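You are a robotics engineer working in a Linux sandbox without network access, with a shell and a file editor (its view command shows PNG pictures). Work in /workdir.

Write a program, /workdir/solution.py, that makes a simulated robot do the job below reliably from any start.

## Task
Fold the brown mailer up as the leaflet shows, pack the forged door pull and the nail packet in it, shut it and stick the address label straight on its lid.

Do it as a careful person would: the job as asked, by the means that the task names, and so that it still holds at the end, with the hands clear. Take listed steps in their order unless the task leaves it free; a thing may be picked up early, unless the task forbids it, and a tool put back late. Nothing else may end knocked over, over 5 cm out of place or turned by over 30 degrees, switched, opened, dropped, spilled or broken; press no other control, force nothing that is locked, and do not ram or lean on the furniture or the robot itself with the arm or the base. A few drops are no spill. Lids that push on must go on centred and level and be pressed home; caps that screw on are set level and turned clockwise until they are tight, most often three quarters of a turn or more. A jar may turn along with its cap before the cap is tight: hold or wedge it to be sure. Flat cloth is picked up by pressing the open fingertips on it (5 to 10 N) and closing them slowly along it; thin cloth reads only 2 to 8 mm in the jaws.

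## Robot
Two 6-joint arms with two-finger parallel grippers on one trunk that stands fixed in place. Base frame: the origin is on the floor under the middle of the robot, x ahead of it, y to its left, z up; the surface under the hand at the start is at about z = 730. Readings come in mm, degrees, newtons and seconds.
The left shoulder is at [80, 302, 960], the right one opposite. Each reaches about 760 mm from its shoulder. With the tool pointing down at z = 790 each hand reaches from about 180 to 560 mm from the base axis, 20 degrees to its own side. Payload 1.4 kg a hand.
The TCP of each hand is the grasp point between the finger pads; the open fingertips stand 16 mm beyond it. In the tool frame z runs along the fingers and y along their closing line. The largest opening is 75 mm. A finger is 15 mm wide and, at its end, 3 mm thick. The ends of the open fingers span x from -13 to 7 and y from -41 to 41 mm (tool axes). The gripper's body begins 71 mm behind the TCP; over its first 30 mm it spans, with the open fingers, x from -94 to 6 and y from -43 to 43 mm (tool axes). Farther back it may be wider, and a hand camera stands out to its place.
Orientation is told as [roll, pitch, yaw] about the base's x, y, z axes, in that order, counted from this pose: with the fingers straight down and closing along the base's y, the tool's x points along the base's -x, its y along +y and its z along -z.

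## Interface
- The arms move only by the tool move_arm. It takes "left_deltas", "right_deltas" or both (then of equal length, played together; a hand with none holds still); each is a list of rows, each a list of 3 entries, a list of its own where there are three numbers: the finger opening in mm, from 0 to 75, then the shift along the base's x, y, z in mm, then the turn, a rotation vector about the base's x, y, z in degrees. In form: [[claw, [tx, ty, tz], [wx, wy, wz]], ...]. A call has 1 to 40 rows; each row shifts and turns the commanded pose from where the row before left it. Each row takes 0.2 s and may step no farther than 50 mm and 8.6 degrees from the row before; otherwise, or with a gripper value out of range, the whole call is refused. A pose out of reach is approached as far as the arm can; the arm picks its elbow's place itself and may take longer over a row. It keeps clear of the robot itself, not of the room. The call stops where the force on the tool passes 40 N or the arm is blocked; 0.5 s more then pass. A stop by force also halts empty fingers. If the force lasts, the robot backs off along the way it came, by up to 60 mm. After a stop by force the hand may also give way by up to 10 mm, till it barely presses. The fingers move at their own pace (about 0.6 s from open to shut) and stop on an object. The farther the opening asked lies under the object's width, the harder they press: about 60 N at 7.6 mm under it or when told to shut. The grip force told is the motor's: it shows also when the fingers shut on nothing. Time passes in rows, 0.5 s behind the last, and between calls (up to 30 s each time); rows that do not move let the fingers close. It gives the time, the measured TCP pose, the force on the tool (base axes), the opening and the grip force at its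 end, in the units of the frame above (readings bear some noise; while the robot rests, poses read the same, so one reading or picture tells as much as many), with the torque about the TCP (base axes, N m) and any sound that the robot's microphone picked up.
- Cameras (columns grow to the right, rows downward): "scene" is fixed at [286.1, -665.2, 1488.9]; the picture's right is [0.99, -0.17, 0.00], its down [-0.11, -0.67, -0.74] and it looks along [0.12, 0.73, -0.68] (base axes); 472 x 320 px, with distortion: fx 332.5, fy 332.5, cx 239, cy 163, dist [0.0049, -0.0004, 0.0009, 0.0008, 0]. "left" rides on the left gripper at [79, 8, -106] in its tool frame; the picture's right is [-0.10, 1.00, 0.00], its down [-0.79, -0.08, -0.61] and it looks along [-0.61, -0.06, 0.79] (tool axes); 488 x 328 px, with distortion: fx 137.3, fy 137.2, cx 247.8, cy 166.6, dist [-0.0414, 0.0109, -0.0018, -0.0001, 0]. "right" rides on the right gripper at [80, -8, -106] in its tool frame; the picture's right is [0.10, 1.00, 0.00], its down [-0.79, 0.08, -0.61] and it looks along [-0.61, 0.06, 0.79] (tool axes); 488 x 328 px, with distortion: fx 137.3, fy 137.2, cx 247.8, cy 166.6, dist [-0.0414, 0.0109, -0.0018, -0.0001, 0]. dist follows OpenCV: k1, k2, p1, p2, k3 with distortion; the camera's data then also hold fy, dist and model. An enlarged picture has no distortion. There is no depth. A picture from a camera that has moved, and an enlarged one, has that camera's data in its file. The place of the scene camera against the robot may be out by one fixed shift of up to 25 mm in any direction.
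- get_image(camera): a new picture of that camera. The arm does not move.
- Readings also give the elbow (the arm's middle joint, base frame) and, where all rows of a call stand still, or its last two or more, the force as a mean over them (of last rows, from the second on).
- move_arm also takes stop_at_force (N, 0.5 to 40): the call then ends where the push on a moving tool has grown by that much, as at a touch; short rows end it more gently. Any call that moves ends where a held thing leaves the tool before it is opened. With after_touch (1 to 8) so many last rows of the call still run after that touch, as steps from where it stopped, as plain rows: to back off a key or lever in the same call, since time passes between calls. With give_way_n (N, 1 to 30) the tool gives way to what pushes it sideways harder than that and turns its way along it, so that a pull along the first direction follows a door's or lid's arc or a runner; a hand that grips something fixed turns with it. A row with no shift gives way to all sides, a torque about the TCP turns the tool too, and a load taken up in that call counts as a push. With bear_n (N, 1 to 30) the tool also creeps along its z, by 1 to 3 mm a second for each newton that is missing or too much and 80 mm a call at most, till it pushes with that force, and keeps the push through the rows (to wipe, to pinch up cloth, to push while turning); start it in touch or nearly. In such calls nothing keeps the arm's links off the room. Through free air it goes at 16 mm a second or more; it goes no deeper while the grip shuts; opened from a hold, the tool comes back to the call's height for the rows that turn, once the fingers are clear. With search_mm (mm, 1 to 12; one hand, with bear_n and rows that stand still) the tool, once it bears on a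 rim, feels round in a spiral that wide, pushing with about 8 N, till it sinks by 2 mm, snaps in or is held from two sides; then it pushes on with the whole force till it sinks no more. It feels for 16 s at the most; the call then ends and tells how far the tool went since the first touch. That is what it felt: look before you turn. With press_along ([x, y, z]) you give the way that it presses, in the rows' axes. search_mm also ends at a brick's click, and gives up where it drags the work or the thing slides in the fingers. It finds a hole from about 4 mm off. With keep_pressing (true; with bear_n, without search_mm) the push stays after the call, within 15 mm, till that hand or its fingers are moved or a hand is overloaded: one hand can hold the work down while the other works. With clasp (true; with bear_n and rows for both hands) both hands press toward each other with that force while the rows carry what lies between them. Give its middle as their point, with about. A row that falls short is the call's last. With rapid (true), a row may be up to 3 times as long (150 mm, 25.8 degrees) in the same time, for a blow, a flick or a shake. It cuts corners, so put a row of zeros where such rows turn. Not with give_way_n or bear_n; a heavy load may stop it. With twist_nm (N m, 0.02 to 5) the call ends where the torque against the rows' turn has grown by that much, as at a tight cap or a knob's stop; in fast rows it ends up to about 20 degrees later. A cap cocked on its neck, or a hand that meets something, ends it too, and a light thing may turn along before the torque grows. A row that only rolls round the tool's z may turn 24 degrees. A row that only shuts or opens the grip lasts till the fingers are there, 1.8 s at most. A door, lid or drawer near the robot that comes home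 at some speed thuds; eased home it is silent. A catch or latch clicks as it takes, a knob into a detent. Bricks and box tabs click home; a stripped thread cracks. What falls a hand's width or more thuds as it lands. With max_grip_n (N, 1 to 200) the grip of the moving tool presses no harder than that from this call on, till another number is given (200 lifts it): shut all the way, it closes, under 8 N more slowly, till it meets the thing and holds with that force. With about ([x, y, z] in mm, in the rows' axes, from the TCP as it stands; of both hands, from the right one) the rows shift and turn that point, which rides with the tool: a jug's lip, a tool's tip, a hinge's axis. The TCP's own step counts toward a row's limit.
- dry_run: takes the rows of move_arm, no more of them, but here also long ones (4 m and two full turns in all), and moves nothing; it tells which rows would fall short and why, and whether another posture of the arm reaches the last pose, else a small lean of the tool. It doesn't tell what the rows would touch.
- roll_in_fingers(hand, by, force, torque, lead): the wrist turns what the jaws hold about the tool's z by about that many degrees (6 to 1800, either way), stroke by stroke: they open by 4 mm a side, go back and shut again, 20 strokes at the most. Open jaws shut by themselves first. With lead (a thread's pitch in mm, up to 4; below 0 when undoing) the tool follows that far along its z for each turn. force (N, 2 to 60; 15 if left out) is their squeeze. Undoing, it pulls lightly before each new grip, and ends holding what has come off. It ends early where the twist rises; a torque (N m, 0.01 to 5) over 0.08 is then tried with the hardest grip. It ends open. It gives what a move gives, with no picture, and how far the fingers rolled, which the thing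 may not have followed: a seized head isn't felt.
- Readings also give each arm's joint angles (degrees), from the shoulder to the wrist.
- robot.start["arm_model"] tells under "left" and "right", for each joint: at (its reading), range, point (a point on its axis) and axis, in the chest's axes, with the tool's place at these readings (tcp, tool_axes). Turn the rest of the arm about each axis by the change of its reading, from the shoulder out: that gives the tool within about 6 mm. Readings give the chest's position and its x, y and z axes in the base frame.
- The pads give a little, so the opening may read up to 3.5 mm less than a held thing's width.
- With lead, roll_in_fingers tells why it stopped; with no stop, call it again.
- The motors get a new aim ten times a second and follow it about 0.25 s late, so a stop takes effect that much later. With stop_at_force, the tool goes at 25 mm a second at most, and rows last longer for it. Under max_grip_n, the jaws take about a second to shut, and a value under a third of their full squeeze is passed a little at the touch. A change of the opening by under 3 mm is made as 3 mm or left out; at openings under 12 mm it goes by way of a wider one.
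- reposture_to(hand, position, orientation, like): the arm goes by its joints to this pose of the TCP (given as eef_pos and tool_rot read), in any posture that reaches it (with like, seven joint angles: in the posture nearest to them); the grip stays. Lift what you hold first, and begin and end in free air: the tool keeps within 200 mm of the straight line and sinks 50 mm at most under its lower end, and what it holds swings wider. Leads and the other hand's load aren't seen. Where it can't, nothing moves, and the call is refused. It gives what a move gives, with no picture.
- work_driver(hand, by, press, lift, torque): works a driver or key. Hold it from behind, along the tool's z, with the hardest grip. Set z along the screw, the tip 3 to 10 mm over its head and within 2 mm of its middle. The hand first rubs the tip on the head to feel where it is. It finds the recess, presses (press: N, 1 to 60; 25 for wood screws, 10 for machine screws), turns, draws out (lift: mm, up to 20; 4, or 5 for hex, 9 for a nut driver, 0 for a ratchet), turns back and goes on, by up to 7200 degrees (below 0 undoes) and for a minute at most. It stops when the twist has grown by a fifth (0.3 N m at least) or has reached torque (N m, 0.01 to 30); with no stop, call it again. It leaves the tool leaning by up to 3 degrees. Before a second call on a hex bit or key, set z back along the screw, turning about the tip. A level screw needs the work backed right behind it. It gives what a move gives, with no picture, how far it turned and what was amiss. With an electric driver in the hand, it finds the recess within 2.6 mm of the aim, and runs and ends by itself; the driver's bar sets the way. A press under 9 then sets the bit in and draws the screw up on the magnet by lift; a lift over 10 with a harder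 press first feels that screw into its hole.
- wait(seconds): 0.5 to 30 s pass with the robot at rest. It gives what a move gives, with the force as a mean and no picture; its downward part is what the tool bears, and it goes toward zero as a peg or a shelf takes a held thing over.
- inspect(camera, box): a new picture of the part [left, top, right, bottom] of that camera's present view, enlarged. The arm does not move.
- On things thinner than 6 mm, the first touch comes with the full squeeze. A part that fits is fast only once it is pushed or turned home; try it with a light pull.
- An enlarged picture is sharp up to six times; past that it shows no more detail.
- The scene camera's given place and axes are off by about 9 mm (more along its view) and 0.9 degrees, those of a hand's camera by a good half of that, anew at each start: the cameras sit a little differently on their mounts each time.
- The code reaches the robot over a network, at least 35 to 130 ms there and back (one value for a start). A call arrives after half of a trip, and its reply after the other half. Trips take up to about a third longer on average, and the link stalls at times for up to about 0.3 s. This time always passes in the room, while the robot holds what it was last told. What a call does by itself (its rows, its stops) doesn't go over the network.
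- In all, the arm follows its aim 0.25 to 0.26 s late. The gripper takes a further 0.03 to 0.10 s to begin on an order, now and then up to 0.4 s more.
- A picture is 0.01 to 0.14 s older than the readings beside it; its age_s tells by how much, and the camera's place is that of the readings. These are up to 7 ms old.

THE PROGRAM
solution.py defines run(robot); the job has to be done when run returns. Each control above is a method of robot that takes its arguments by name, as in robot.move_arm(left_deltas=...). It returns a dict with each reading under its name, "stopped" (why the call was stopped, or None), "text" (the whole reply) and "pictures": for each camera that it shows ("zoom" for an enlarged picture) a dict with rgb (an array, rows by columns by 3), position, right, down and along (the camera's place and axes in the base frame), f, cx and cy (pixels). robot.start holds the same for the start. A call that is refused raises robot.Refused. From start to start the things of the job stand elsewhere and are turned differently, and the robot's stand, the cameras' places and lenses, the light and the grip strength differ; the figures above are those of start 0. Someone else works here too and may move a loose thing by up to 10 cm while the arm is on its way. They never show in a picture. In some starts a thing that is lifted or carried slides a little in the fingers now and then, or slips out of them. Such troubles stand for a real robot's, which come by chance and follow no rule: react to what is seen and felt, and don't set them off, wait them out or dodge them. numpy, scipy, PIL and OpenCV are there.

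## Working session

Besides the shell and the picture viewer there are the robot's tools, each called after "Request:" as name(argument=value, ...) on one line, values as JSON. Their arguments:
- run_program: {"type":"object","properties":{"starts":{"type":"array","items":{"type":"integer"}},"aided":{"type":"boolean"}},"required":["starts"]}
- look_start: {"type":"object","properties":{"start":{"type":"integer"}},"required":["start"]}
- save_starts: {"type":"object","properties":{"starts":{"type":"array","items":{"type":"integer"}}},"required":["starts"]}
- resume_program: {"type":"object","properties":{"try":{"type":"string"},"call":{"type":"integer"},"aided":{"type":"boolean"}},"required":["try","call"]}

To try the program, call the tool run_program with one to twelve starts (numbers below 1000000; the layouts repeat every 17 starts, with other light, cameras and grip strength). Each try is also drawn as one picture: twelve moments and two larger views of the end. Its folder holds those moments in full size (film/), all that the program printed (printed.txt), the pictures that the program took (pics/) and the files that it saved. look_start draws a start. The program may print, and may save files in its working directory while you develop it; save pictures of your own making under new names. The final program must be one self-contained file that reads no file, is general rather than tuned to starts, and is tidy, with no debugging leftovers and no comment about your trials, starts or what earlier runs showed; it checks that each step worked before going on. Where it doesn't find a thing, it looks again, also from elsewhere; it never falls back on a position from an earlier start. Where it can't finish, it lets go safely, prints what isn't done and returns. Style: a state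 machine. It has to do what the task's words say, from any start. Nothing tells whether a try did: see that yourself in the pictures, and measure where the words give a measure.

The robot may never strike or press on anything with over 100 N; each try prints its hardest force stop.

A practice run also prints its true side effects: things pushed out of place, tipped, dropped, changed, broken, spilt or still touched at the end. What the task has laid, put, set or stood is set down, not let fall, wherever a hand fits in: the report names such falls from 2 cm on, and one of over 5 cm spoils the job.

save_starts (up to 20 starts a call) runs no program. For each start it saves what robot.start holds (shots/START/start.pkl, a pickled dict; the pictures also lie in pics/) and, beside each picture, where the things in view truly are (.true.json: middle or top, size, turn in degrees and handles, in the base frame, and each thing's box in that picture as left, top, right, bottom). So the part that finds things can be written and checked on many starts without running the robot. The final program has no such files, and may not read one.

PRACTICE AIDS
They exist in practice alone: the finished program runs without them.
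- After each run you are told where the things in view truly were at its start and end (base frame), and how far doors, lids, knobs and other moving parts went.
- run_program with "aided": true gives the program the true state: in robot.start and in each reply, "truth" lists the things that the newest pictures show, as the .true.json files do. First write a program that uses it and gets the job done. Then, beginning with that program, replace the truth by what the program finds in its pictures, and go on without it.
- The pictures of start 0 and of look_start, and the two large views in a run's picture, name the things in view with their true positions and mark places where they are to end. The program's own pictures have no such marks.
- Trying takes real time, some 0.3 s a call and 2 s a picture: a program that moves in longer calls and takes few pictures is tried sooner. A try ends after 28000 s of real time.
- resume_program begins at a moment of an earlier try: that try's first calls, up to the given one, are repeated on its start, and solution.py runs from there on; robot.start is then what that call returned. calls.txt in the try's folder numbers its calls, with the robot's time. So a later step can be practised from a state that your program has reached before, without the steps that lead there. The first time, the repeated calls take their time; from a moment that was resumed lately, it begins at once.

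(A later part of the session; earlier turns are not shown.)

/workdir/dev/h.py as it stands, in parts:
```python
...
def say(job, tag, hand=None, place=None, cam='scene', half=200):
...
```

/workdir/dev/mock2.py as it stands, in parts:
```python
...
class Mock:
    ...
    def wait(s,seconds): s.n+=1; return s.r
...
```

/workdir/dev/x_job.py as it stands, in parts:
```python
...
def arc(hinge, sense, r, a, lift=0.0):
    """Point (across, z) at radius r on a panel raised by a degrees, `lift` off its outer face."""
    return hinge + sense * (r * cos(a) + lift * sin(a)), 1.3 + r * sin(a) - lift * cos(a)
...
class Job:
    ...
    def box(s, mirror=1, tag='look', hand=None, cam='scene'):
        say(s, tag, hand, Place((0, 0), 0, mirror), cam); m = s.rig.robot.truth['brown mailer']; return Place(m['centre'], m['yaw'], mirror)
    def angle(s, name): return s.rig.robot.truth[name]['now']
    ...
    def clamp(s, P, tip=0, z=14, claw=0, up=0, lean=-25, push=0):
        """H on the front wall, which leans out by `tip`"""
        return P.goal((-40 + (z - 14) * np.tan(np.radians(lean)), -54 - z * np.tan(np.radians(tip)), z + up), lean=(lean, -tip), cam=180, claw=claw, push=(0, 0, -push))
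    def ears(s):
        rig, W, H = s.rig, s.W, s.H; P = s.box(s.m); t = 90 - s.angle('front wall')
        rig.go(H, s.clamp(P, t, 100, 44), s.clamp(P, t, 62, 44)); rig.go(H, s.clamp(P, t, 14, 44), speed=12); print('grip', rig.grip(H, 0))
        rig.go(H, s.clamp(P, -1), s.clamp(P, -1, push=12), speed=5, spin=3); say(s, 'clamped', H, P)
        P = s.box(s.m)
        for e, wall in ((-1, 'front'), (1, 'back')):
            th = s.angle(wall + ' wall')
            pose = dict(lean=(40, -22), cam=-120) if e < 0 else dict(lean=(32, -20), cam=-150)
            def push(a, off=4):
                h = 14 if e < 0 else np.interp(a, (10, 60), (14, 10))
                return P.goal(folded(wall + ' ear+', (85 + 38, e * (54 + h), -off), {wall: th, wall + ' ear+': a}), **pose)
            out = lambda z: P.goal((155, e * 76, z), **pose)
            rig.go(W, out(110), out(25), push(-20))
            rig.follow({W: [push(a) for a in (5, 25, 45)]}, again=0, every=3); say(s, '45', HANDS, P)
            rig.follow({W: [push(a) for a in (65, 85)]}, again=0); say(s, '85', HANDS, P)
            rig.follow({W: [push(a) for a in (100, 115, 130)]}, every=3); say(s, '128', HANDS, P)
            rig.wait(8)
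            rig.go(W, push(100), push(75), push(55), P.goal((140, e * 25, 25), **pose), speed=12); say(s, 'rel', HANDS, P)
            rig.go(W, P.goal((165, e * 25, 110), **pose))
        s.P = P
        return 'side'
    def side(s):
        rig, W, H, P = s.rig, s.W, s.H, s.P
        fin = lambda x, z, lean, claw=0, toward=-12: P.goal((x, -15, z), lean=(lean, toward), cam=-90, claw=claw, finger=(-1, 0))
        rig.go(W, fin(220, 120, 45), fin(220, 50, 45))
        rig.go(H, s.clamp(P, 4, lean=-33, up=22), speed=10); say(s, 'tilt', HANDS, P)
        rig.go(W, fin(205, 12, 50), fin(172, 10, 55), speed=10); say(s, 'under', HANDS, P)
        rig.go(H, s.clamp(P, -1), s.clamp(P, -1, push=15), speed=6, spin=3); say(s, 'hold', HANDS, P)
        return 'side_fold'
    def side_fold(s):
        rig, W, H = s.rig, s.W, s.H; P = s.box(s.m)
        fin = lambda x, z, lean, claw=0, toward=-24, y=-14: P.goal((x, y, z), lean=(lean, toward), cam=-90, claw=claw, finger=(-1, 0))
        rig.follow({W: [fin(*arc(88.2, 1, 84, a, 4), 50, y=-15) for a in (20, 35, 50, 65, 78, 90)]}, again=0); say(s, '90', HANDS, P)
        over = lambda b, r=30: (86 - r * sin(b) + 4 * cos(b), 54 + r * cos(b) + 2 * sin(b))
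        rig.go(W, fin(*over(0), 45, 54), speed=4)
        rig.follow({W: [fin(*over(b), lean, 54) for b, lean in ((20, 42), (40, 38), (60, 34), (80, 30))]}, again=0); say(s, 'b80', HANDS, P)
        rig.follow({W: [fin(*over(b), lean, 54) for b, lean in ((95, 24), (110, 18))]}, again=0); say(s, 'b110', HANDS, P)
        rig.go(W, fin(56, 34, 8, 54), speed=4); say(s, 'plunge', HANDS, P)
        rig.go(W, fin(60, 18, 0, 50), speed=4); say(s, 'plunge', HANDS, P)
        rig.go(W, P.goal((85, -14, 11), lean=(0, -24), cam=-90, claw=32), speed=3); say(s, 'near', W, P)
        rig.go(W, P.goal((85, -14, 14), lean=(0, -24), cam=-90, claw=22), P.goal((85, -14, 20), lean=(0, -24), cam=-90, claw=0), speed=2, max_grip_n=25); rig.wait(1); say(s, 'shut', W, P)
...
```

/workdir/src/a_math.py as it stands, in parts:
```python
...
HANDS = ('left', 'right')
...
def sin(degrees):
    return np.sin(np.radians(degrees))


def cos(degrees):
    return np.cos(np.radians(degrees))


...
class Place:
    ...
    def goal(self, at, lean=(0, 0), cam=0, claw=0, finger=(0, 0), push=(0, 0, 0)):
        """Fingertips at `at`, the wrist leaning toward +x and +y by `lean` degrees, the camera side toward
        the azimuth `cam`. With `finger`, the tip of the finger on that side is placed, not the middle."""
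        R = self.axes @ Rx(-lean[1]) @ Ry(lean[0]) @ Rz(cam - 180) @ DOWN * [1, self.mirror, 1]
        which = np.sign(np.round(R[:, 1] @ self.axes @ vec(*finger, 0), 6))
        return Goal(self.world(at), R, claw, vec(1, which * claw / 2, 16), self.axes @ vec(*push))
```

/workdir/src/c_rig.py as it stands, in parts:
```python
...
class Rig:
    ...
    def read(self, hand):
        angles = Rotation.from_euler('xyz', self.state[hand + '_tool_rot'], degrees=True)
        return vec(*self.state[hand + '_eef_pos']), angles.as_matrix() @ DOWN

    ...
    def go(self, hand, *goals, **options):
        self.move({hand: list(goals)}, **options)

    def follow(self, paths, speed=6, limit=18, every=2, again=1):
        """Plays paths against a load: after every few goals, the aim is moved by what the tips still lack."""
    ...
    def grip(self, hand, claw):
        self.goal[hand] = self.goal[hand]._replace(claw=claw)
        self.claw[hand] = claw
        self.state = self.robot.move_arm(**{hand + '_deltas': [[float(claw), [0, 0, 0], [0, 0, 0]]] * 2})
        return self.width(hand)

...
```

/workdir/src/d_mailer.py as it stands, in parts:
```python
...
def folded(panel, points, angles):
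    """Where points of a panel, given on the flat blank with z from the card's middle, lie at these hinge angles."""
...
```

View /workdir/v/a.png

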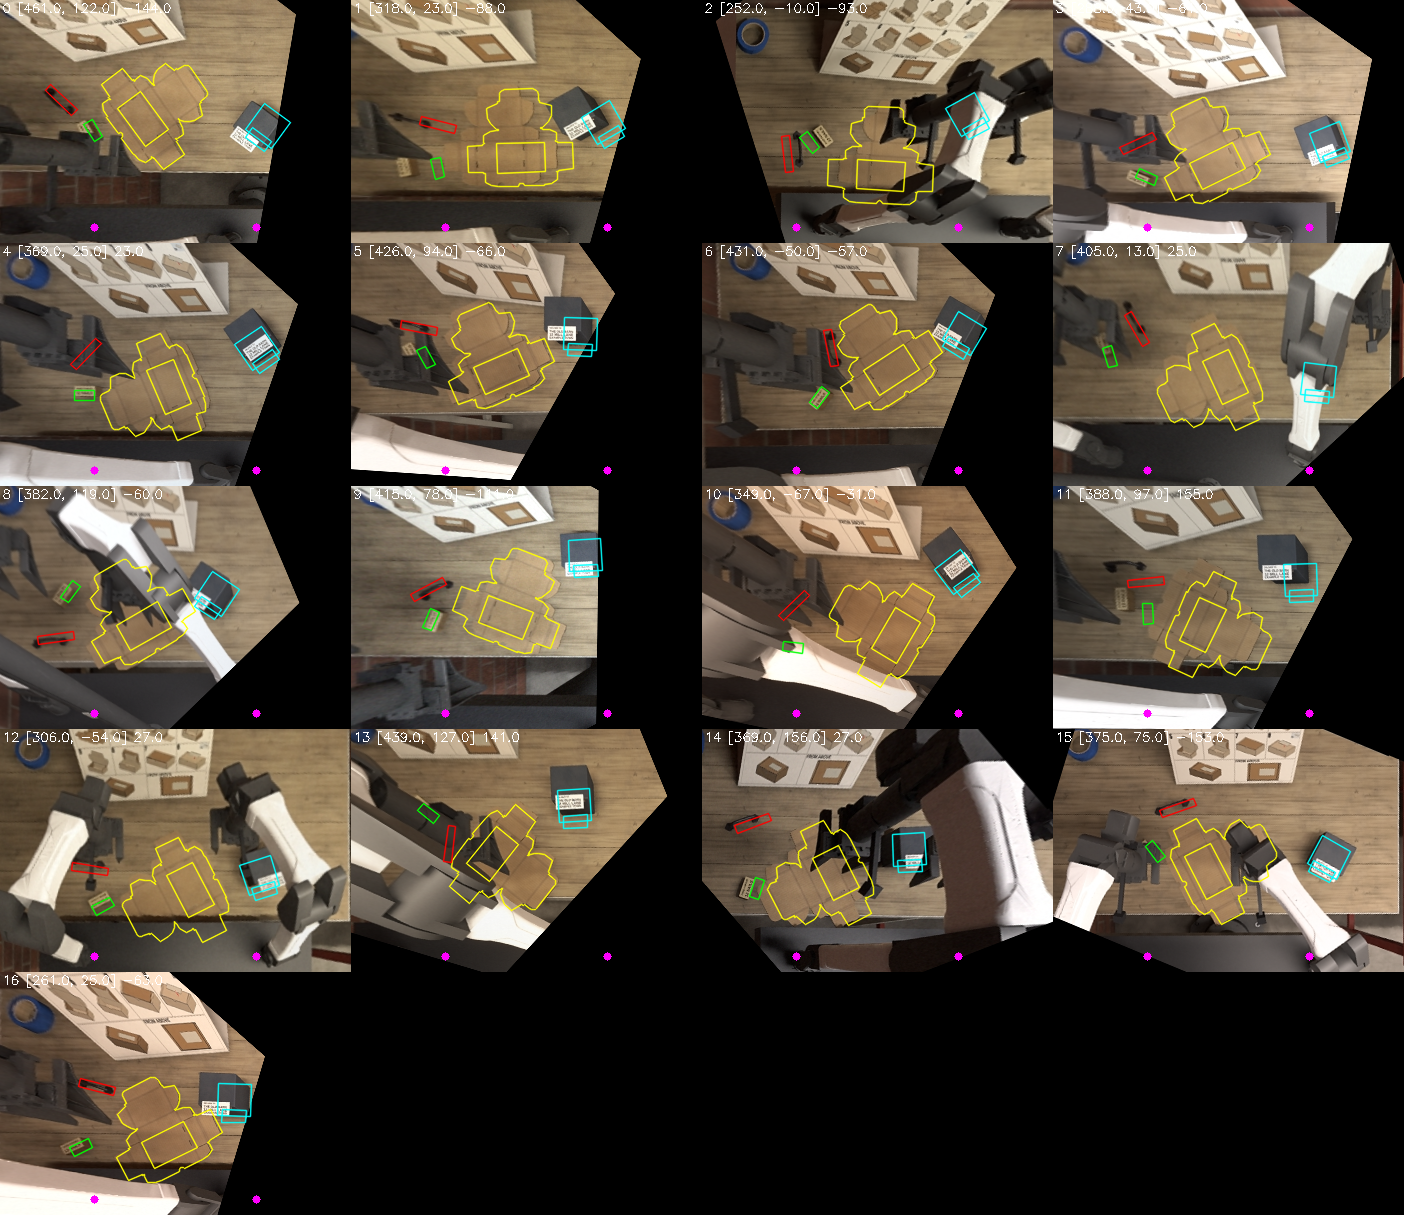

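```bash
cd /workdir; cp dev/x_job.py dev/x_job_old1.py; python3 - <<'E'
s=open('dev/x_job.py').read()
i=s.index("    def ears(s):")
s=s[:i]+'''    def ears(s):
        rig, W, H = s.rig, s.W, s.H; P = s.box(s.m); t = 90 - s.angle('front wall')
        rig.go(H, s.clamp(P, t, 100, 44), s.clamp(P, t, 62, 44)); rig.go(H, s.clamp(P, t, 14, 44), speed=12); print('grip', rig.grip(H, 0))
        rig.go(H, s.clamp(P, -1), s.clamp(P, -1, push=12), speed=5, spin=3); say(s, 'clamped', H, P)
        s.fold_ears()
        return 'side'
    def fold_ears(s):
        rig, W, H = s.rig, s.W, s.H; P = s.P = s.box(s.m)
        for e, wall in ((-1, 'front'), (1, 'back')):
            th = s.angle(wall + ' wall')
            pose = dict(lean=(40, -22), cam=-120) if e < 0 else dict(lean=(32, -20), cam=-150)
            def push(a, off=4):
                h = 14 if e < 0 else np.interp(a, (10, 60), (14, 10))
                return P.goal(folded(wall + ' ear+', (85 + 38, e * (54 + h), -off), {wall: th, wall + ' ear+': a}), **pose)
            out = lambda z: P.goal((155, e * 76, z), **pose)
            rig.go(W, out(110), out(25), push(-20))
            rig.follow({W: [push(a) for a in (5, 25, 45, 65, 85)]}, again=0, every=3); say(s, '85', HANDS, P)
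            rig.follow({W: [push(a) for a in (100, 115, 130)]}, every=3); say(s, '128', HANDS, P)
            rig.wait(8)
            rig.go(W, push(100), push(75), push(55), P.goal((140, e * 25, 25), **pose), speed=12)
            rig.go(W, P.goal((165, e * 25, 110), **pose)); say(s, 'rel', HANDS, P)
    def nip(s, P, y, z, claw=0, push=0, roll=0):
        return P.goal((85, y, z), lean=(roll, -28), cam=-90, claw=claw, push=(0, 0, -push))
    def side(s):
        rig, W, H = s.rig, s.W, s.H; P = s.box(s.m)
        rig.go(W, s.nip(P, -10, 100, 56), s.nip(P, 8, 60, 56)); rig.go(W, s.nip(P, 18, 24, 56), speed=12)
        rig.go(W, s.nip(P, 18, 24), max_grip_n=12); say(s, 'nip', HANDS, P)
        rig.go(W, s.nip(P, 10, 5), speed=4); say(s, 'down', HANDS, P)
        rig.grip(W, 14); rig.go(W, s.nip(P, 4, 16, 14), speed=6); say(s, 'free', HANDS, P)
        rig.grip(W, 0); rig.go(W, s.nip(P, 4, 5), speed=3); say(s, 'down', HANDS, P)
        rig.go(W, s.nip(P, 4, 6), max_grip_n=200)
        rig.go(H, s.clamp(P, -1), speed=5); rig.grip(H, 40); rig.go(H, s.clamp(P, 3, 90, 40)); say(s, 'held', HANDS, P)
        s.grip = 4, 6
        s.W, s.H, s.m = H, W, -s.m
        return 'ears2'
    def ears2(s):
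        rig, W, H = s.rig, s.W, s.H; P = s.box(-s.m); s.Q = P
        rig.go(H, s.nip(P, *s.grip, push=8), speed=4)
        rig.go(W, P.goal((-150, -60, 130), lean=(-25, -10), cam=-120))
        s.fold_ears()
        return 'under'
    def under(s):
        rig, W, H, Q = s.rig, s.W, s.H, s.Q; P = s.box(s.m); y, z = s.grip
        fin = lambda x, z, lean, claw=0, toward=-12: P.goal((x, -15, z), lean=(lean, toward), cam=-90, claw=claw, finger=(-1, 0))
        rig.go(W, fin(220, 120, 45), fin(220, 50, 45))
        rig.go(H, s.nip(Q, y, z + 8, roll=7), speed=6, spin=3); say(s, 'tilt', HANDS, P)
        rig.go(W, fin(205, 14, 50), fin(172, 12, 55), speed=10); say(s, 'under', HANDS, P)
        rig.go(H, s.nip(Q, y, z), s.nip(Q, y, z, push=10), speed=6, spin=3); say(s, 'hold', HANDS, P)
        return 'side_fold'
    def side_fold(s):
        rig, W, H = s.rig, s.W, s.H; P = s.box(s.m)
        fin = lambda x, z, lean, claw=0, toward=-24, y=-10: P.goal((x, y, z), lean=(lean, toward), cam=-90, claw=claw, finger=(-1, 0))
        rig.follow({W: [fin(*arc(88.2, 1, 84, a, 4), 50, toward=-15) for a in (20, 35, 50, 65, 78, 90)]}, again=0); say(s, '90', HANDS, P)
        over = lambda b, r=30: (86 - r * sin(b) + 4 * cos(b), 54 + r * cos(b) + 2 * sin(b))
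        rig.go(W, fin(*over(0), 45, 54), speed=4)
        rig.follow({W: [fin(*over(b), lean, 54) for b, lean in ((20, 42), (40, 38), (60, 34), (80, 30))]}, again=0); say(s, 'b80', HANDS, P)
        rig.follow({W: [fin(*over(b), lean, 54) for b, lean in ((95, 24), (110, 18))]}, again=0); say(s, 'b110', HANDS, P)
        rig.go(W, fin(56, 34, 8, 54), fin(60, 18, 0, 50), speed=4); say(s, 'plunge', HANDS, P)
        return 'seat'
    def seat(s):
        rig, W, H = s.rig, s.W, s.H; P = s.box(s.m)
        at = lambda z, claw: P.goal((85, -10, z), lean=(0, -24), cam=-90, claw=claw)
        rig.go(W, at(11, 32), speed=3); say(s, 'near', W, P)
        rig.go(W, at(12, 22), at(15, 0), speed=2, max_grip_n=25); rig.wait(1); say(s, 'shut', W, P)
        for z in (11, 7):
            rig.go(W, at(z, 0), speed=2); say(s, 'down', W, P)
        rig.go(W, at(11, 0), speed=2)
        rig.grip(W, 40); say(s, 'open', W, P)
        return 'second'
'''
open('dev/x_job.py','w').write(s)
E
STOP=second ./b 045_start9 137; python3 dev/mock2.py 2>&1 | tail -20
```

```text
 []
mock 215 calls 286 s
```

Request:
resume_program(try="045_start9", call=137, aided=true)

```text
start 9: the program ran to its end; ended at 312 s after 78 calls; force stops 0; side effects: pc box left back ear is still touched; picture: runs/051_start9/film.png
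truly, at the start (base frame, mm): brown mailer middle [415.0, 78.0, 731.0], turned -111.0 degrees; forged door pull middle [519.0, 365.0, 744.0], turned 118.0 degrees; brown mailer inside top [419.0, 77.0, 733.0], turned -111.0 degrees; nail packet middle [407.0, 354.0, 739.0], turned 157.0 degrees; address label middle [586.0, -218.0, 805.0], turned -87.0 degrees; brown mailer left front ear middle [381.0, 207.0, 731.0], turned to -0.0 degrees (shut 90.0, open 0.0); brown mailer right front ear middle [303.0, 5.0, 731.0], turned to -0.0 degrees (shut 90.0, open 0.0); brown mailer left inner wall middle [477.0, 238.0, 731.0], turned to 0.0 degrees (shut 90.0, open 0.0); brown mailer right inner wall middle [353.0, -82.0, 731.0], turned to 0.0 degrees (shut 90.0, open 0.0); brown mailer left wall top middle [466.0, 211.0, 731.0], turned to 0.0 degrees (shut 90.0, open 0.0); brown mailer right wall top middle [363.0, -55.0, 731.0], turned to 0.0 degrees (shut 90.0, open 0.0); brown mailer left outer wall middle [456.0, 184.0, 731.0], turned to -0.0 degrees (shut 90.0, open 0.0); brown mailer right outer wall middle [374.0, -28.0, 731.0], turned to -0.0 degrees (shut 90.0, open 0.0); brown mailer front wall middle [341.0, 107.0, 731.0], turned to 0.0 degrees (shut 90.0, open 0.0); brown mailer right back ear middle [449.0, -51.0, 731.0], turned to 0.0 degrees (shut 90.0, open 0.0); brown mailer left back ear middle [527.0, 151.0, 731.0], turned to 0.0 degrees (shut 90.0, open 0.0)
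truly, at the end (base frame, mm): brown mailer middle [399.0, 53.0, 731.0], turned -89.0 degrees; forged door pull middle [519.0, 365.0, 744.0], turned 118.0 degrees; brown mailer inside top [403.0, 53.0, 733.0], turned -89.0 degrees; nail packet middle [407.0, 354.0, 739.0], turned 157.0 degrees; address label middle [586.0, -218.0, 805.0], turned -87.0 degrees; brown mailer right front ear middle [363.0, -34.0, 761.0], turned to 87.4 degrees (shut 90.0, open 0.0); brown mailer left back ear middle [427.0, 138.0, 754.0], turned to 89.4 degrees (shut 90.0, open 0.0); brown mailer left outer wall middle [397.0, 167.0, 732.0], turned to 1.0 degrees (shut 90.0, open 0.0); brown mailer left front ear middle [357.0, 148.0, 760.0], turned to 62.2 degrees (shut 90.0, open 0.0); brown mailer right outer wall middle [400.0, -61.0, 732.0], turned to 1.0 degrees (shut 90.0, open 0.0); brown mailer left wall top middle [397.0, 195.0, 732.0], turned to 1.0 degrees (shut 90.0, open 0.0); brown mailer right wall top middle [401.0, -90.0, 734.0], turned to 31.7 degrees (shut 90.0, open 0.0); brown mailer right back ear middle [456.0, -55.0, 756.0], turned to -6.0 degrees (shut 90.0, open 0.0); brown mailer right inner wall middle [401.0, -114.0, 749.0], turned to -0.4 degrees (shut 90.0, open 0.0); brown mailer left inner wall middle [396.0, 224.0, 734.0], turned to 0.7 degrees (shut 90.0, open 0.0); brown mailer front wall middle [338.0, 52.0, 756.0], turned to 75.5 degrees (shut 90.0, open 0.0)
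truly, parts that move: brown mailer left front ear turns from 90 (shut) to 0 (open) degrees: -0 at the start, -1 to 131 on the way, 62.2 at the end; brown mailer right front ear turns from 90 (shut) to 0 (open) degrees: -0 at the start, -1 to 147.1 on the way, 87.4 at the end; brown mailer left inner wall turns from 90 (shut) to 0 (open) degrees: 0 at the start, 0 to 0.7 on the way, 0.7 at the end; brown mailer right inner wall turns from 90 (shut) to 0 (open) degrees: 0 at the start, -0.4 to 11.9 on the way, -0.4 at the end; brown mailer left wall top turns from 90 (shut) to 0 (open) degrees: 0 at the start, 0 to 1 on the way, 1 at the end; brown mailer right wall top turns from 90 (shut) to 0 (open) degrees: 0 at the start, 0 to 47.1 on the way, 31.7 at the end; brown mailer left outer wall turns from 90 (shut) to 0 (open) degrees: -0 at the start, -0 to 3 on the way, 1 at the end; brown mailer right outer wall turns from 90 (shut) to 0 (open) degrees: -0 at the start, -0 to 4.9 on the way, 1 at the end
l l[-87.9   2.1   5.2][-86   5   7] F[ 0 -1 10] g2.0 r[160.9  16.3 108.1][161  15 107] F[-1  0 -3] g0.0 | lfe61 rfe97 fw75 rbe-6 lbe86 bw93 tf11 l-6 [401, 45, 731] -87 
== under @181
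#182 280s look | lfe61 rfe97 fw75 rbe-6 lbe86 bw93 tf11 l-6 [401, 45, 731] -87 
#185 284s tilt l[-88.4   4.   11. ][-86   8  13] F[3 5 0] g2.0 r[225.3   0.5  50.7][225   1  52] F[0 1 3] g0.0 | lfe62 rfe97 low3 fw75 rbe-6 lbe86 bw90 tf11 l-6 [393, 50, 741] -89 5
#187 287s under l[-85.2   2.3  11.2][-83   6  13] F[2 4 0] g2.0 r[183.4  -3.2   8.6][183  -3   9] F[3 0 4] g0.0 | lfe62 rfe97 low3 fw75 rbe-6 lbe86 bw90 tf11 l-6 [395, 53, 741] -89 5
#189 288s hold l[-82.3   0.9   4.9][-82   4   7] F[-3 -2 12] g2.0 r[180.3  -1.2   8.5][180  -1   9] F[2 0 2] g0.0 | lfe62 rfe97 riw9 rwt11 row5 fw75 rbe-6 lbe89 bw93 tf11 l-6 [397, 51, 732] -90 
== side_fold @189
#190 288s look | lfe62 rfe97 riw9 rwt11 row5 fw75 rbe-6 lbe89 bw93 tf11 l-6 [397, 51, 732] -90 
#194 295s 90 l[-83.3   1.6   4.6][-83   4   7] F[-3 -4 14] g2.0 r[ 91.6 -11.   85.5][ 92 -12  84] F[ 2  0 -2] g0.0 | lfe62 rfe83 rwt32 fw75 rbe-6 lbe89 bw93 tf11 l-6 [395, 50, 731] -91 
#198 300s b80 l[-83.4   1.6   4.6][-82   5   7] F[-2 -3 15] g2.0 r[54.3 -5.3 64.5][56 -8 63] F[ 3 -5  2] g54.2 | lfe62 rfe83 rwt32 fw75 rbe-6 lbe89 bw93 tf11 l-6 [395, 50, 731] -91 
#200 301s b110 l[-83.4   1.6   4.6][-83   4   7] F[-2 -3 14] g2.0 r[49.2 -5.3 49.2][51 -9 46] F[ 3 -5  0] g54.2 | lfe62 rfe83 rwt32 fw75 rbe-6 lbe89 bw93 tf11 l-6 [395, 50, 731] -91 
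#202 303s plunge l[-82.6   0.7   4.6][-81   4   7] F[-1 -3 13] g2.0 r[65.7 -2.1 19.7][71 -5 17] F[ 9 -3  4] g50.5 | lfe62 rfe83 rwt32 fw75 rbe-6 lbe89 rlw6 bw93 tf11 l-6 [396, 51, 731] -91 
== seat @202
#203 303s look | lfe62 rfe83 rwt32 fw75 rbe-6 lbe89 rlw6 bw93 tf11 l-6 [396, 51, 731] -91 
#205 304s near r[ 87.5 -15.8  11.6][ 87 -16  12] F[ 0 -1  3] g32.5 | lfe62 rfe83 rwt32 fw75 rbe-6 lbe89 rlw6 bw93 tf11 l-6 [399, 53, 731] -89 
#208 307s shut r[ 85.5 -15.6  11.4][ 85 -15  12] F[0 2 0] g2.3 | lfe62 rfe89 rwt32 fw75 rbe-6 lbe89 rlw6 bw93 tf11 l-6 [399, 53, 731] -89 
#210 308s down r[ 85.3 -16.4  10.4][ 86 -16  11] F[2 0 3] g2.3 | lfe62 rfe89 rwt32 fw75 rbe-6 lbe89 rlw6 bw93 tf11 l-6 [399, 53, 731] -89 
#212 310s down r[ 85.2 -16.4   9.1][ 86 -16  10] F[ 4 -2 10] g2.6 | lfe62 rfe89 rwt32 fw75 rbe-6 lbe89 rlw6 bw93 tf11 l-6 [399, 53, 731] -89 
#215 312s open r[ 85.3 -15.8  10.2][ 86 -16  10] F[1 0 0] g40.3 | lfe62 rfe87 rwt32 fw76 rbe-6 lbe89 rlw6 bw93 tf11 l-6 [399, 53, 731] -89 
== second @215
```

```bash
cd /workdir; head -18 runs/051_start9/printed.txt | cut -c1-200
```

```text
== side @137
#138 210s look | lfe77 fw89 rbe-5 lbe73 bw77 tf11 l-4 [393, 45, 732] -90 
#142 219s nip l[84.8 18.3 23.6][85 18 24] F[ 1 -2  2] g2.6 r[-43.8 -56.2  12.9][-40 -53  16] F[-1 -1 14] g2.0 | lfe77 fw89 rbe-5 lbe89 bw77 tf11 l-4 [393, 45, 731] -90 
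#144 221s down l[85.7 11.2 10.2][83 15 14] F[ 1 -6 22] g2.9 r[-43.7 -56.   12.8][-39 -52  17] F[ 0  0 15] g2.0 | lfe76 fw89 rbe-5 lbe89 bw93 tf11 l-4 [393, 45, 731] -90 
#147 224s free l[86.8  7.8 15.1][87  8 15] F[ 0  2 -4] g13.6 r[-43.7 -56.3  13. ][-40 -53  17] F[-2  0 15] g2.0 | lfe66 fw89 rbe-5 lbe78 bw83 tf11 l-4 [393, 45, 732] -90 
#150 228s down l[85.9  2.6  6.4][85  3  7] F[ 0 -4  8] g2.9 r[-43.6 -56.2  13. ][-40 -53  16] F[-1 -1 14] g2.0 | lfe62 fw89 rbe-5 lbe88 bw92 tf11 l-4 [393, 45, 731] -90 
#155 233s held l[83.6  2.7  6.7][83  4  8] F[1 0 3] g2.0 r[-72.3 -58.5  89.1][-70 -56  91] F[ 4  3 -1] g40.0 | lfe62 fw81 rbe-5 lbe89 bw92 tf11 l-4 [394, 47, 732] -90 
== ears2 @155
#156 233s look | lfe62 fw81 rbe-5 lbe89 bw92 tf11 l-4 [394, 47, 732] -90 
#159 236s look | lfe62 fw81 rbe-5 lbe89 bw92 tf11 l-6 [394, 47, 732] -90 
#163 244s 85 l[-87.6   2.    5.2][-87   3   7] F[-1 -3  9] g2.0 r[ 88.7 -31.5  20.9][ 89 -34  20] F[ 4 -4  3] g0.0 | lfe60 rfe90 fw80 rbe-5 lbe86 bw92 tf11 l-6 [401, 45, 732] -87 
#166 246s 128 l[-87.7   2.    5.2][-86   4   7] F[ 0 -2 10] g2.0 r[ 59.3 -34.6  20.5][ 59 -33  22] F[1 1 4] g0.0 | lfe61 rfe147 fw78 rbe-5 lbe86 bw92 tf11 l-6 [401, 45, 732] -87 
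#170 259s rel l[-87.7   2.    5.2][-86   4   7] F[-1 -1  9] g2.0 r[159.  -34.  107.4][159 -35 106] F[ 0 -1 -3] g0.0 | lfe61 rfe87 fw78 rbe-5 lbe86 bw93 tf11 l-6 [401, 45, 731] -87 
#174 265s 85 l[-87.9   2.1   5.2][-86   4   7] F[ 1 -2  9] g2.0 r[90.4  4.3  9.6][91  6 10] F[ 0  4 -3] g0.0 | lfe61 rfe87 fw78 rbe-6 lbe86 bw93 tf11 l-6 [401, 45, 731] -87 
#177 268s 128 l[-87.9   2.1   5.2][-86   4   7] F[ 0 -2  9] g2.0 r[61.8 12.4  9.6][61 14 11] F[0 1 2] g0.0 | lfe61 rfe97 fw77 rbe-6 lbe86 bw93 tf11 l-6 [401, 45, 731] -87 
#181 280s rel l[-87.9   2.1   5.2][-86   5   7] F[ 0 -1 10] g2.0 r[160.9  16.3 108.1][161  15 107] F[-1  0 -3] g0.0 | lfe61 rfe97 fw75 rbe-6 lbe86 bw93 tf11 l-6 [401, 45, 731] -87 
== under @181
#182 280s look | lfe61 rfe97 fw75 rbe-6 lbe86 bw93 tf11 l-6 [401, 45, 731] -87 
```

```bash
cd /workdir; ls; ls runs | tail -5; wc -l src/*.py dev/x_job.py dev/h.py dev/clear.py; cat b; cat pv
```

```text
b
dev
mk
mont.py
pics
pv
rect.py
runs
shots
solution.py
src
start0
v
047_start9
048_start9
049_start9
050_start9
051_start9
   95 src/a_math.py
  105 src/b_arm.py
   95 src/c_rig.py
   43 src/d_mailer.py
  200 dev/x_job.py
   72 dev/h.py
   34 dev/clear.py
  644 total
#!/bin/bash
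# ./b [RUN CALL] ; env STOP=state
cd /workdir; cat ${SRC:-src/a_math.py src/b_arm.py src/c_rig.py src/d_mailer.py dev/x_job.py} dev/h.py > solution.py
if [ -n "$1" ]; then echo "RESUME=('$1',$2)" >> solution.py; else echo "RESUME=None" >> solution.py; fi
echo "STOP='$STOP'" >> solution.py; python3 -m pyflakes solution.py 2>/dev/null | head; python3 -c "import ast;ast.parse(open('solution.py').read())"
#!/usr/bin/env python3
# ./pv RUN cols scale call call ... : montage of logged pictures -> v/m.png (no calls: list)
import sys,pickle
from PIL import Image, ImageDraw
L=pickle.load(open(f'/workdir/runs/{sys.argv[1]}/log.pkl','rb'))
if len(sys.argv)<3: print([(l['n'],l['tag'],l['cam']) for l in L]); sys.exit()
cols,sc=int(sys.argv[2]),float(sys.argv[3]); ns=[int(a) for a in sys.argv[4:]]; S=[l for l in L if l['n'] in ns or not ns]
w,h=int(488*sc),int(328*sc); W=Image.new('RGB',(w*min(cols,len(S)),h*((len(S)+cols-1)//cols)))
for k,l in enumerate(S):
    i=Image.fromarray(l['pic']['rgb']); f=min(w/i.width,h/i.height); i=i.resize((int(i.width*f),int(i.height*f)),Image.LANCZOS); ImageDraw.Draw(i).text((3,3),f"{l['n']} {l['tag']}",fill=(255,255,0)); W.paste(i,((k%cols)*w,(k//cols)*h))
W.save('/workdir/v/m.png')
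```

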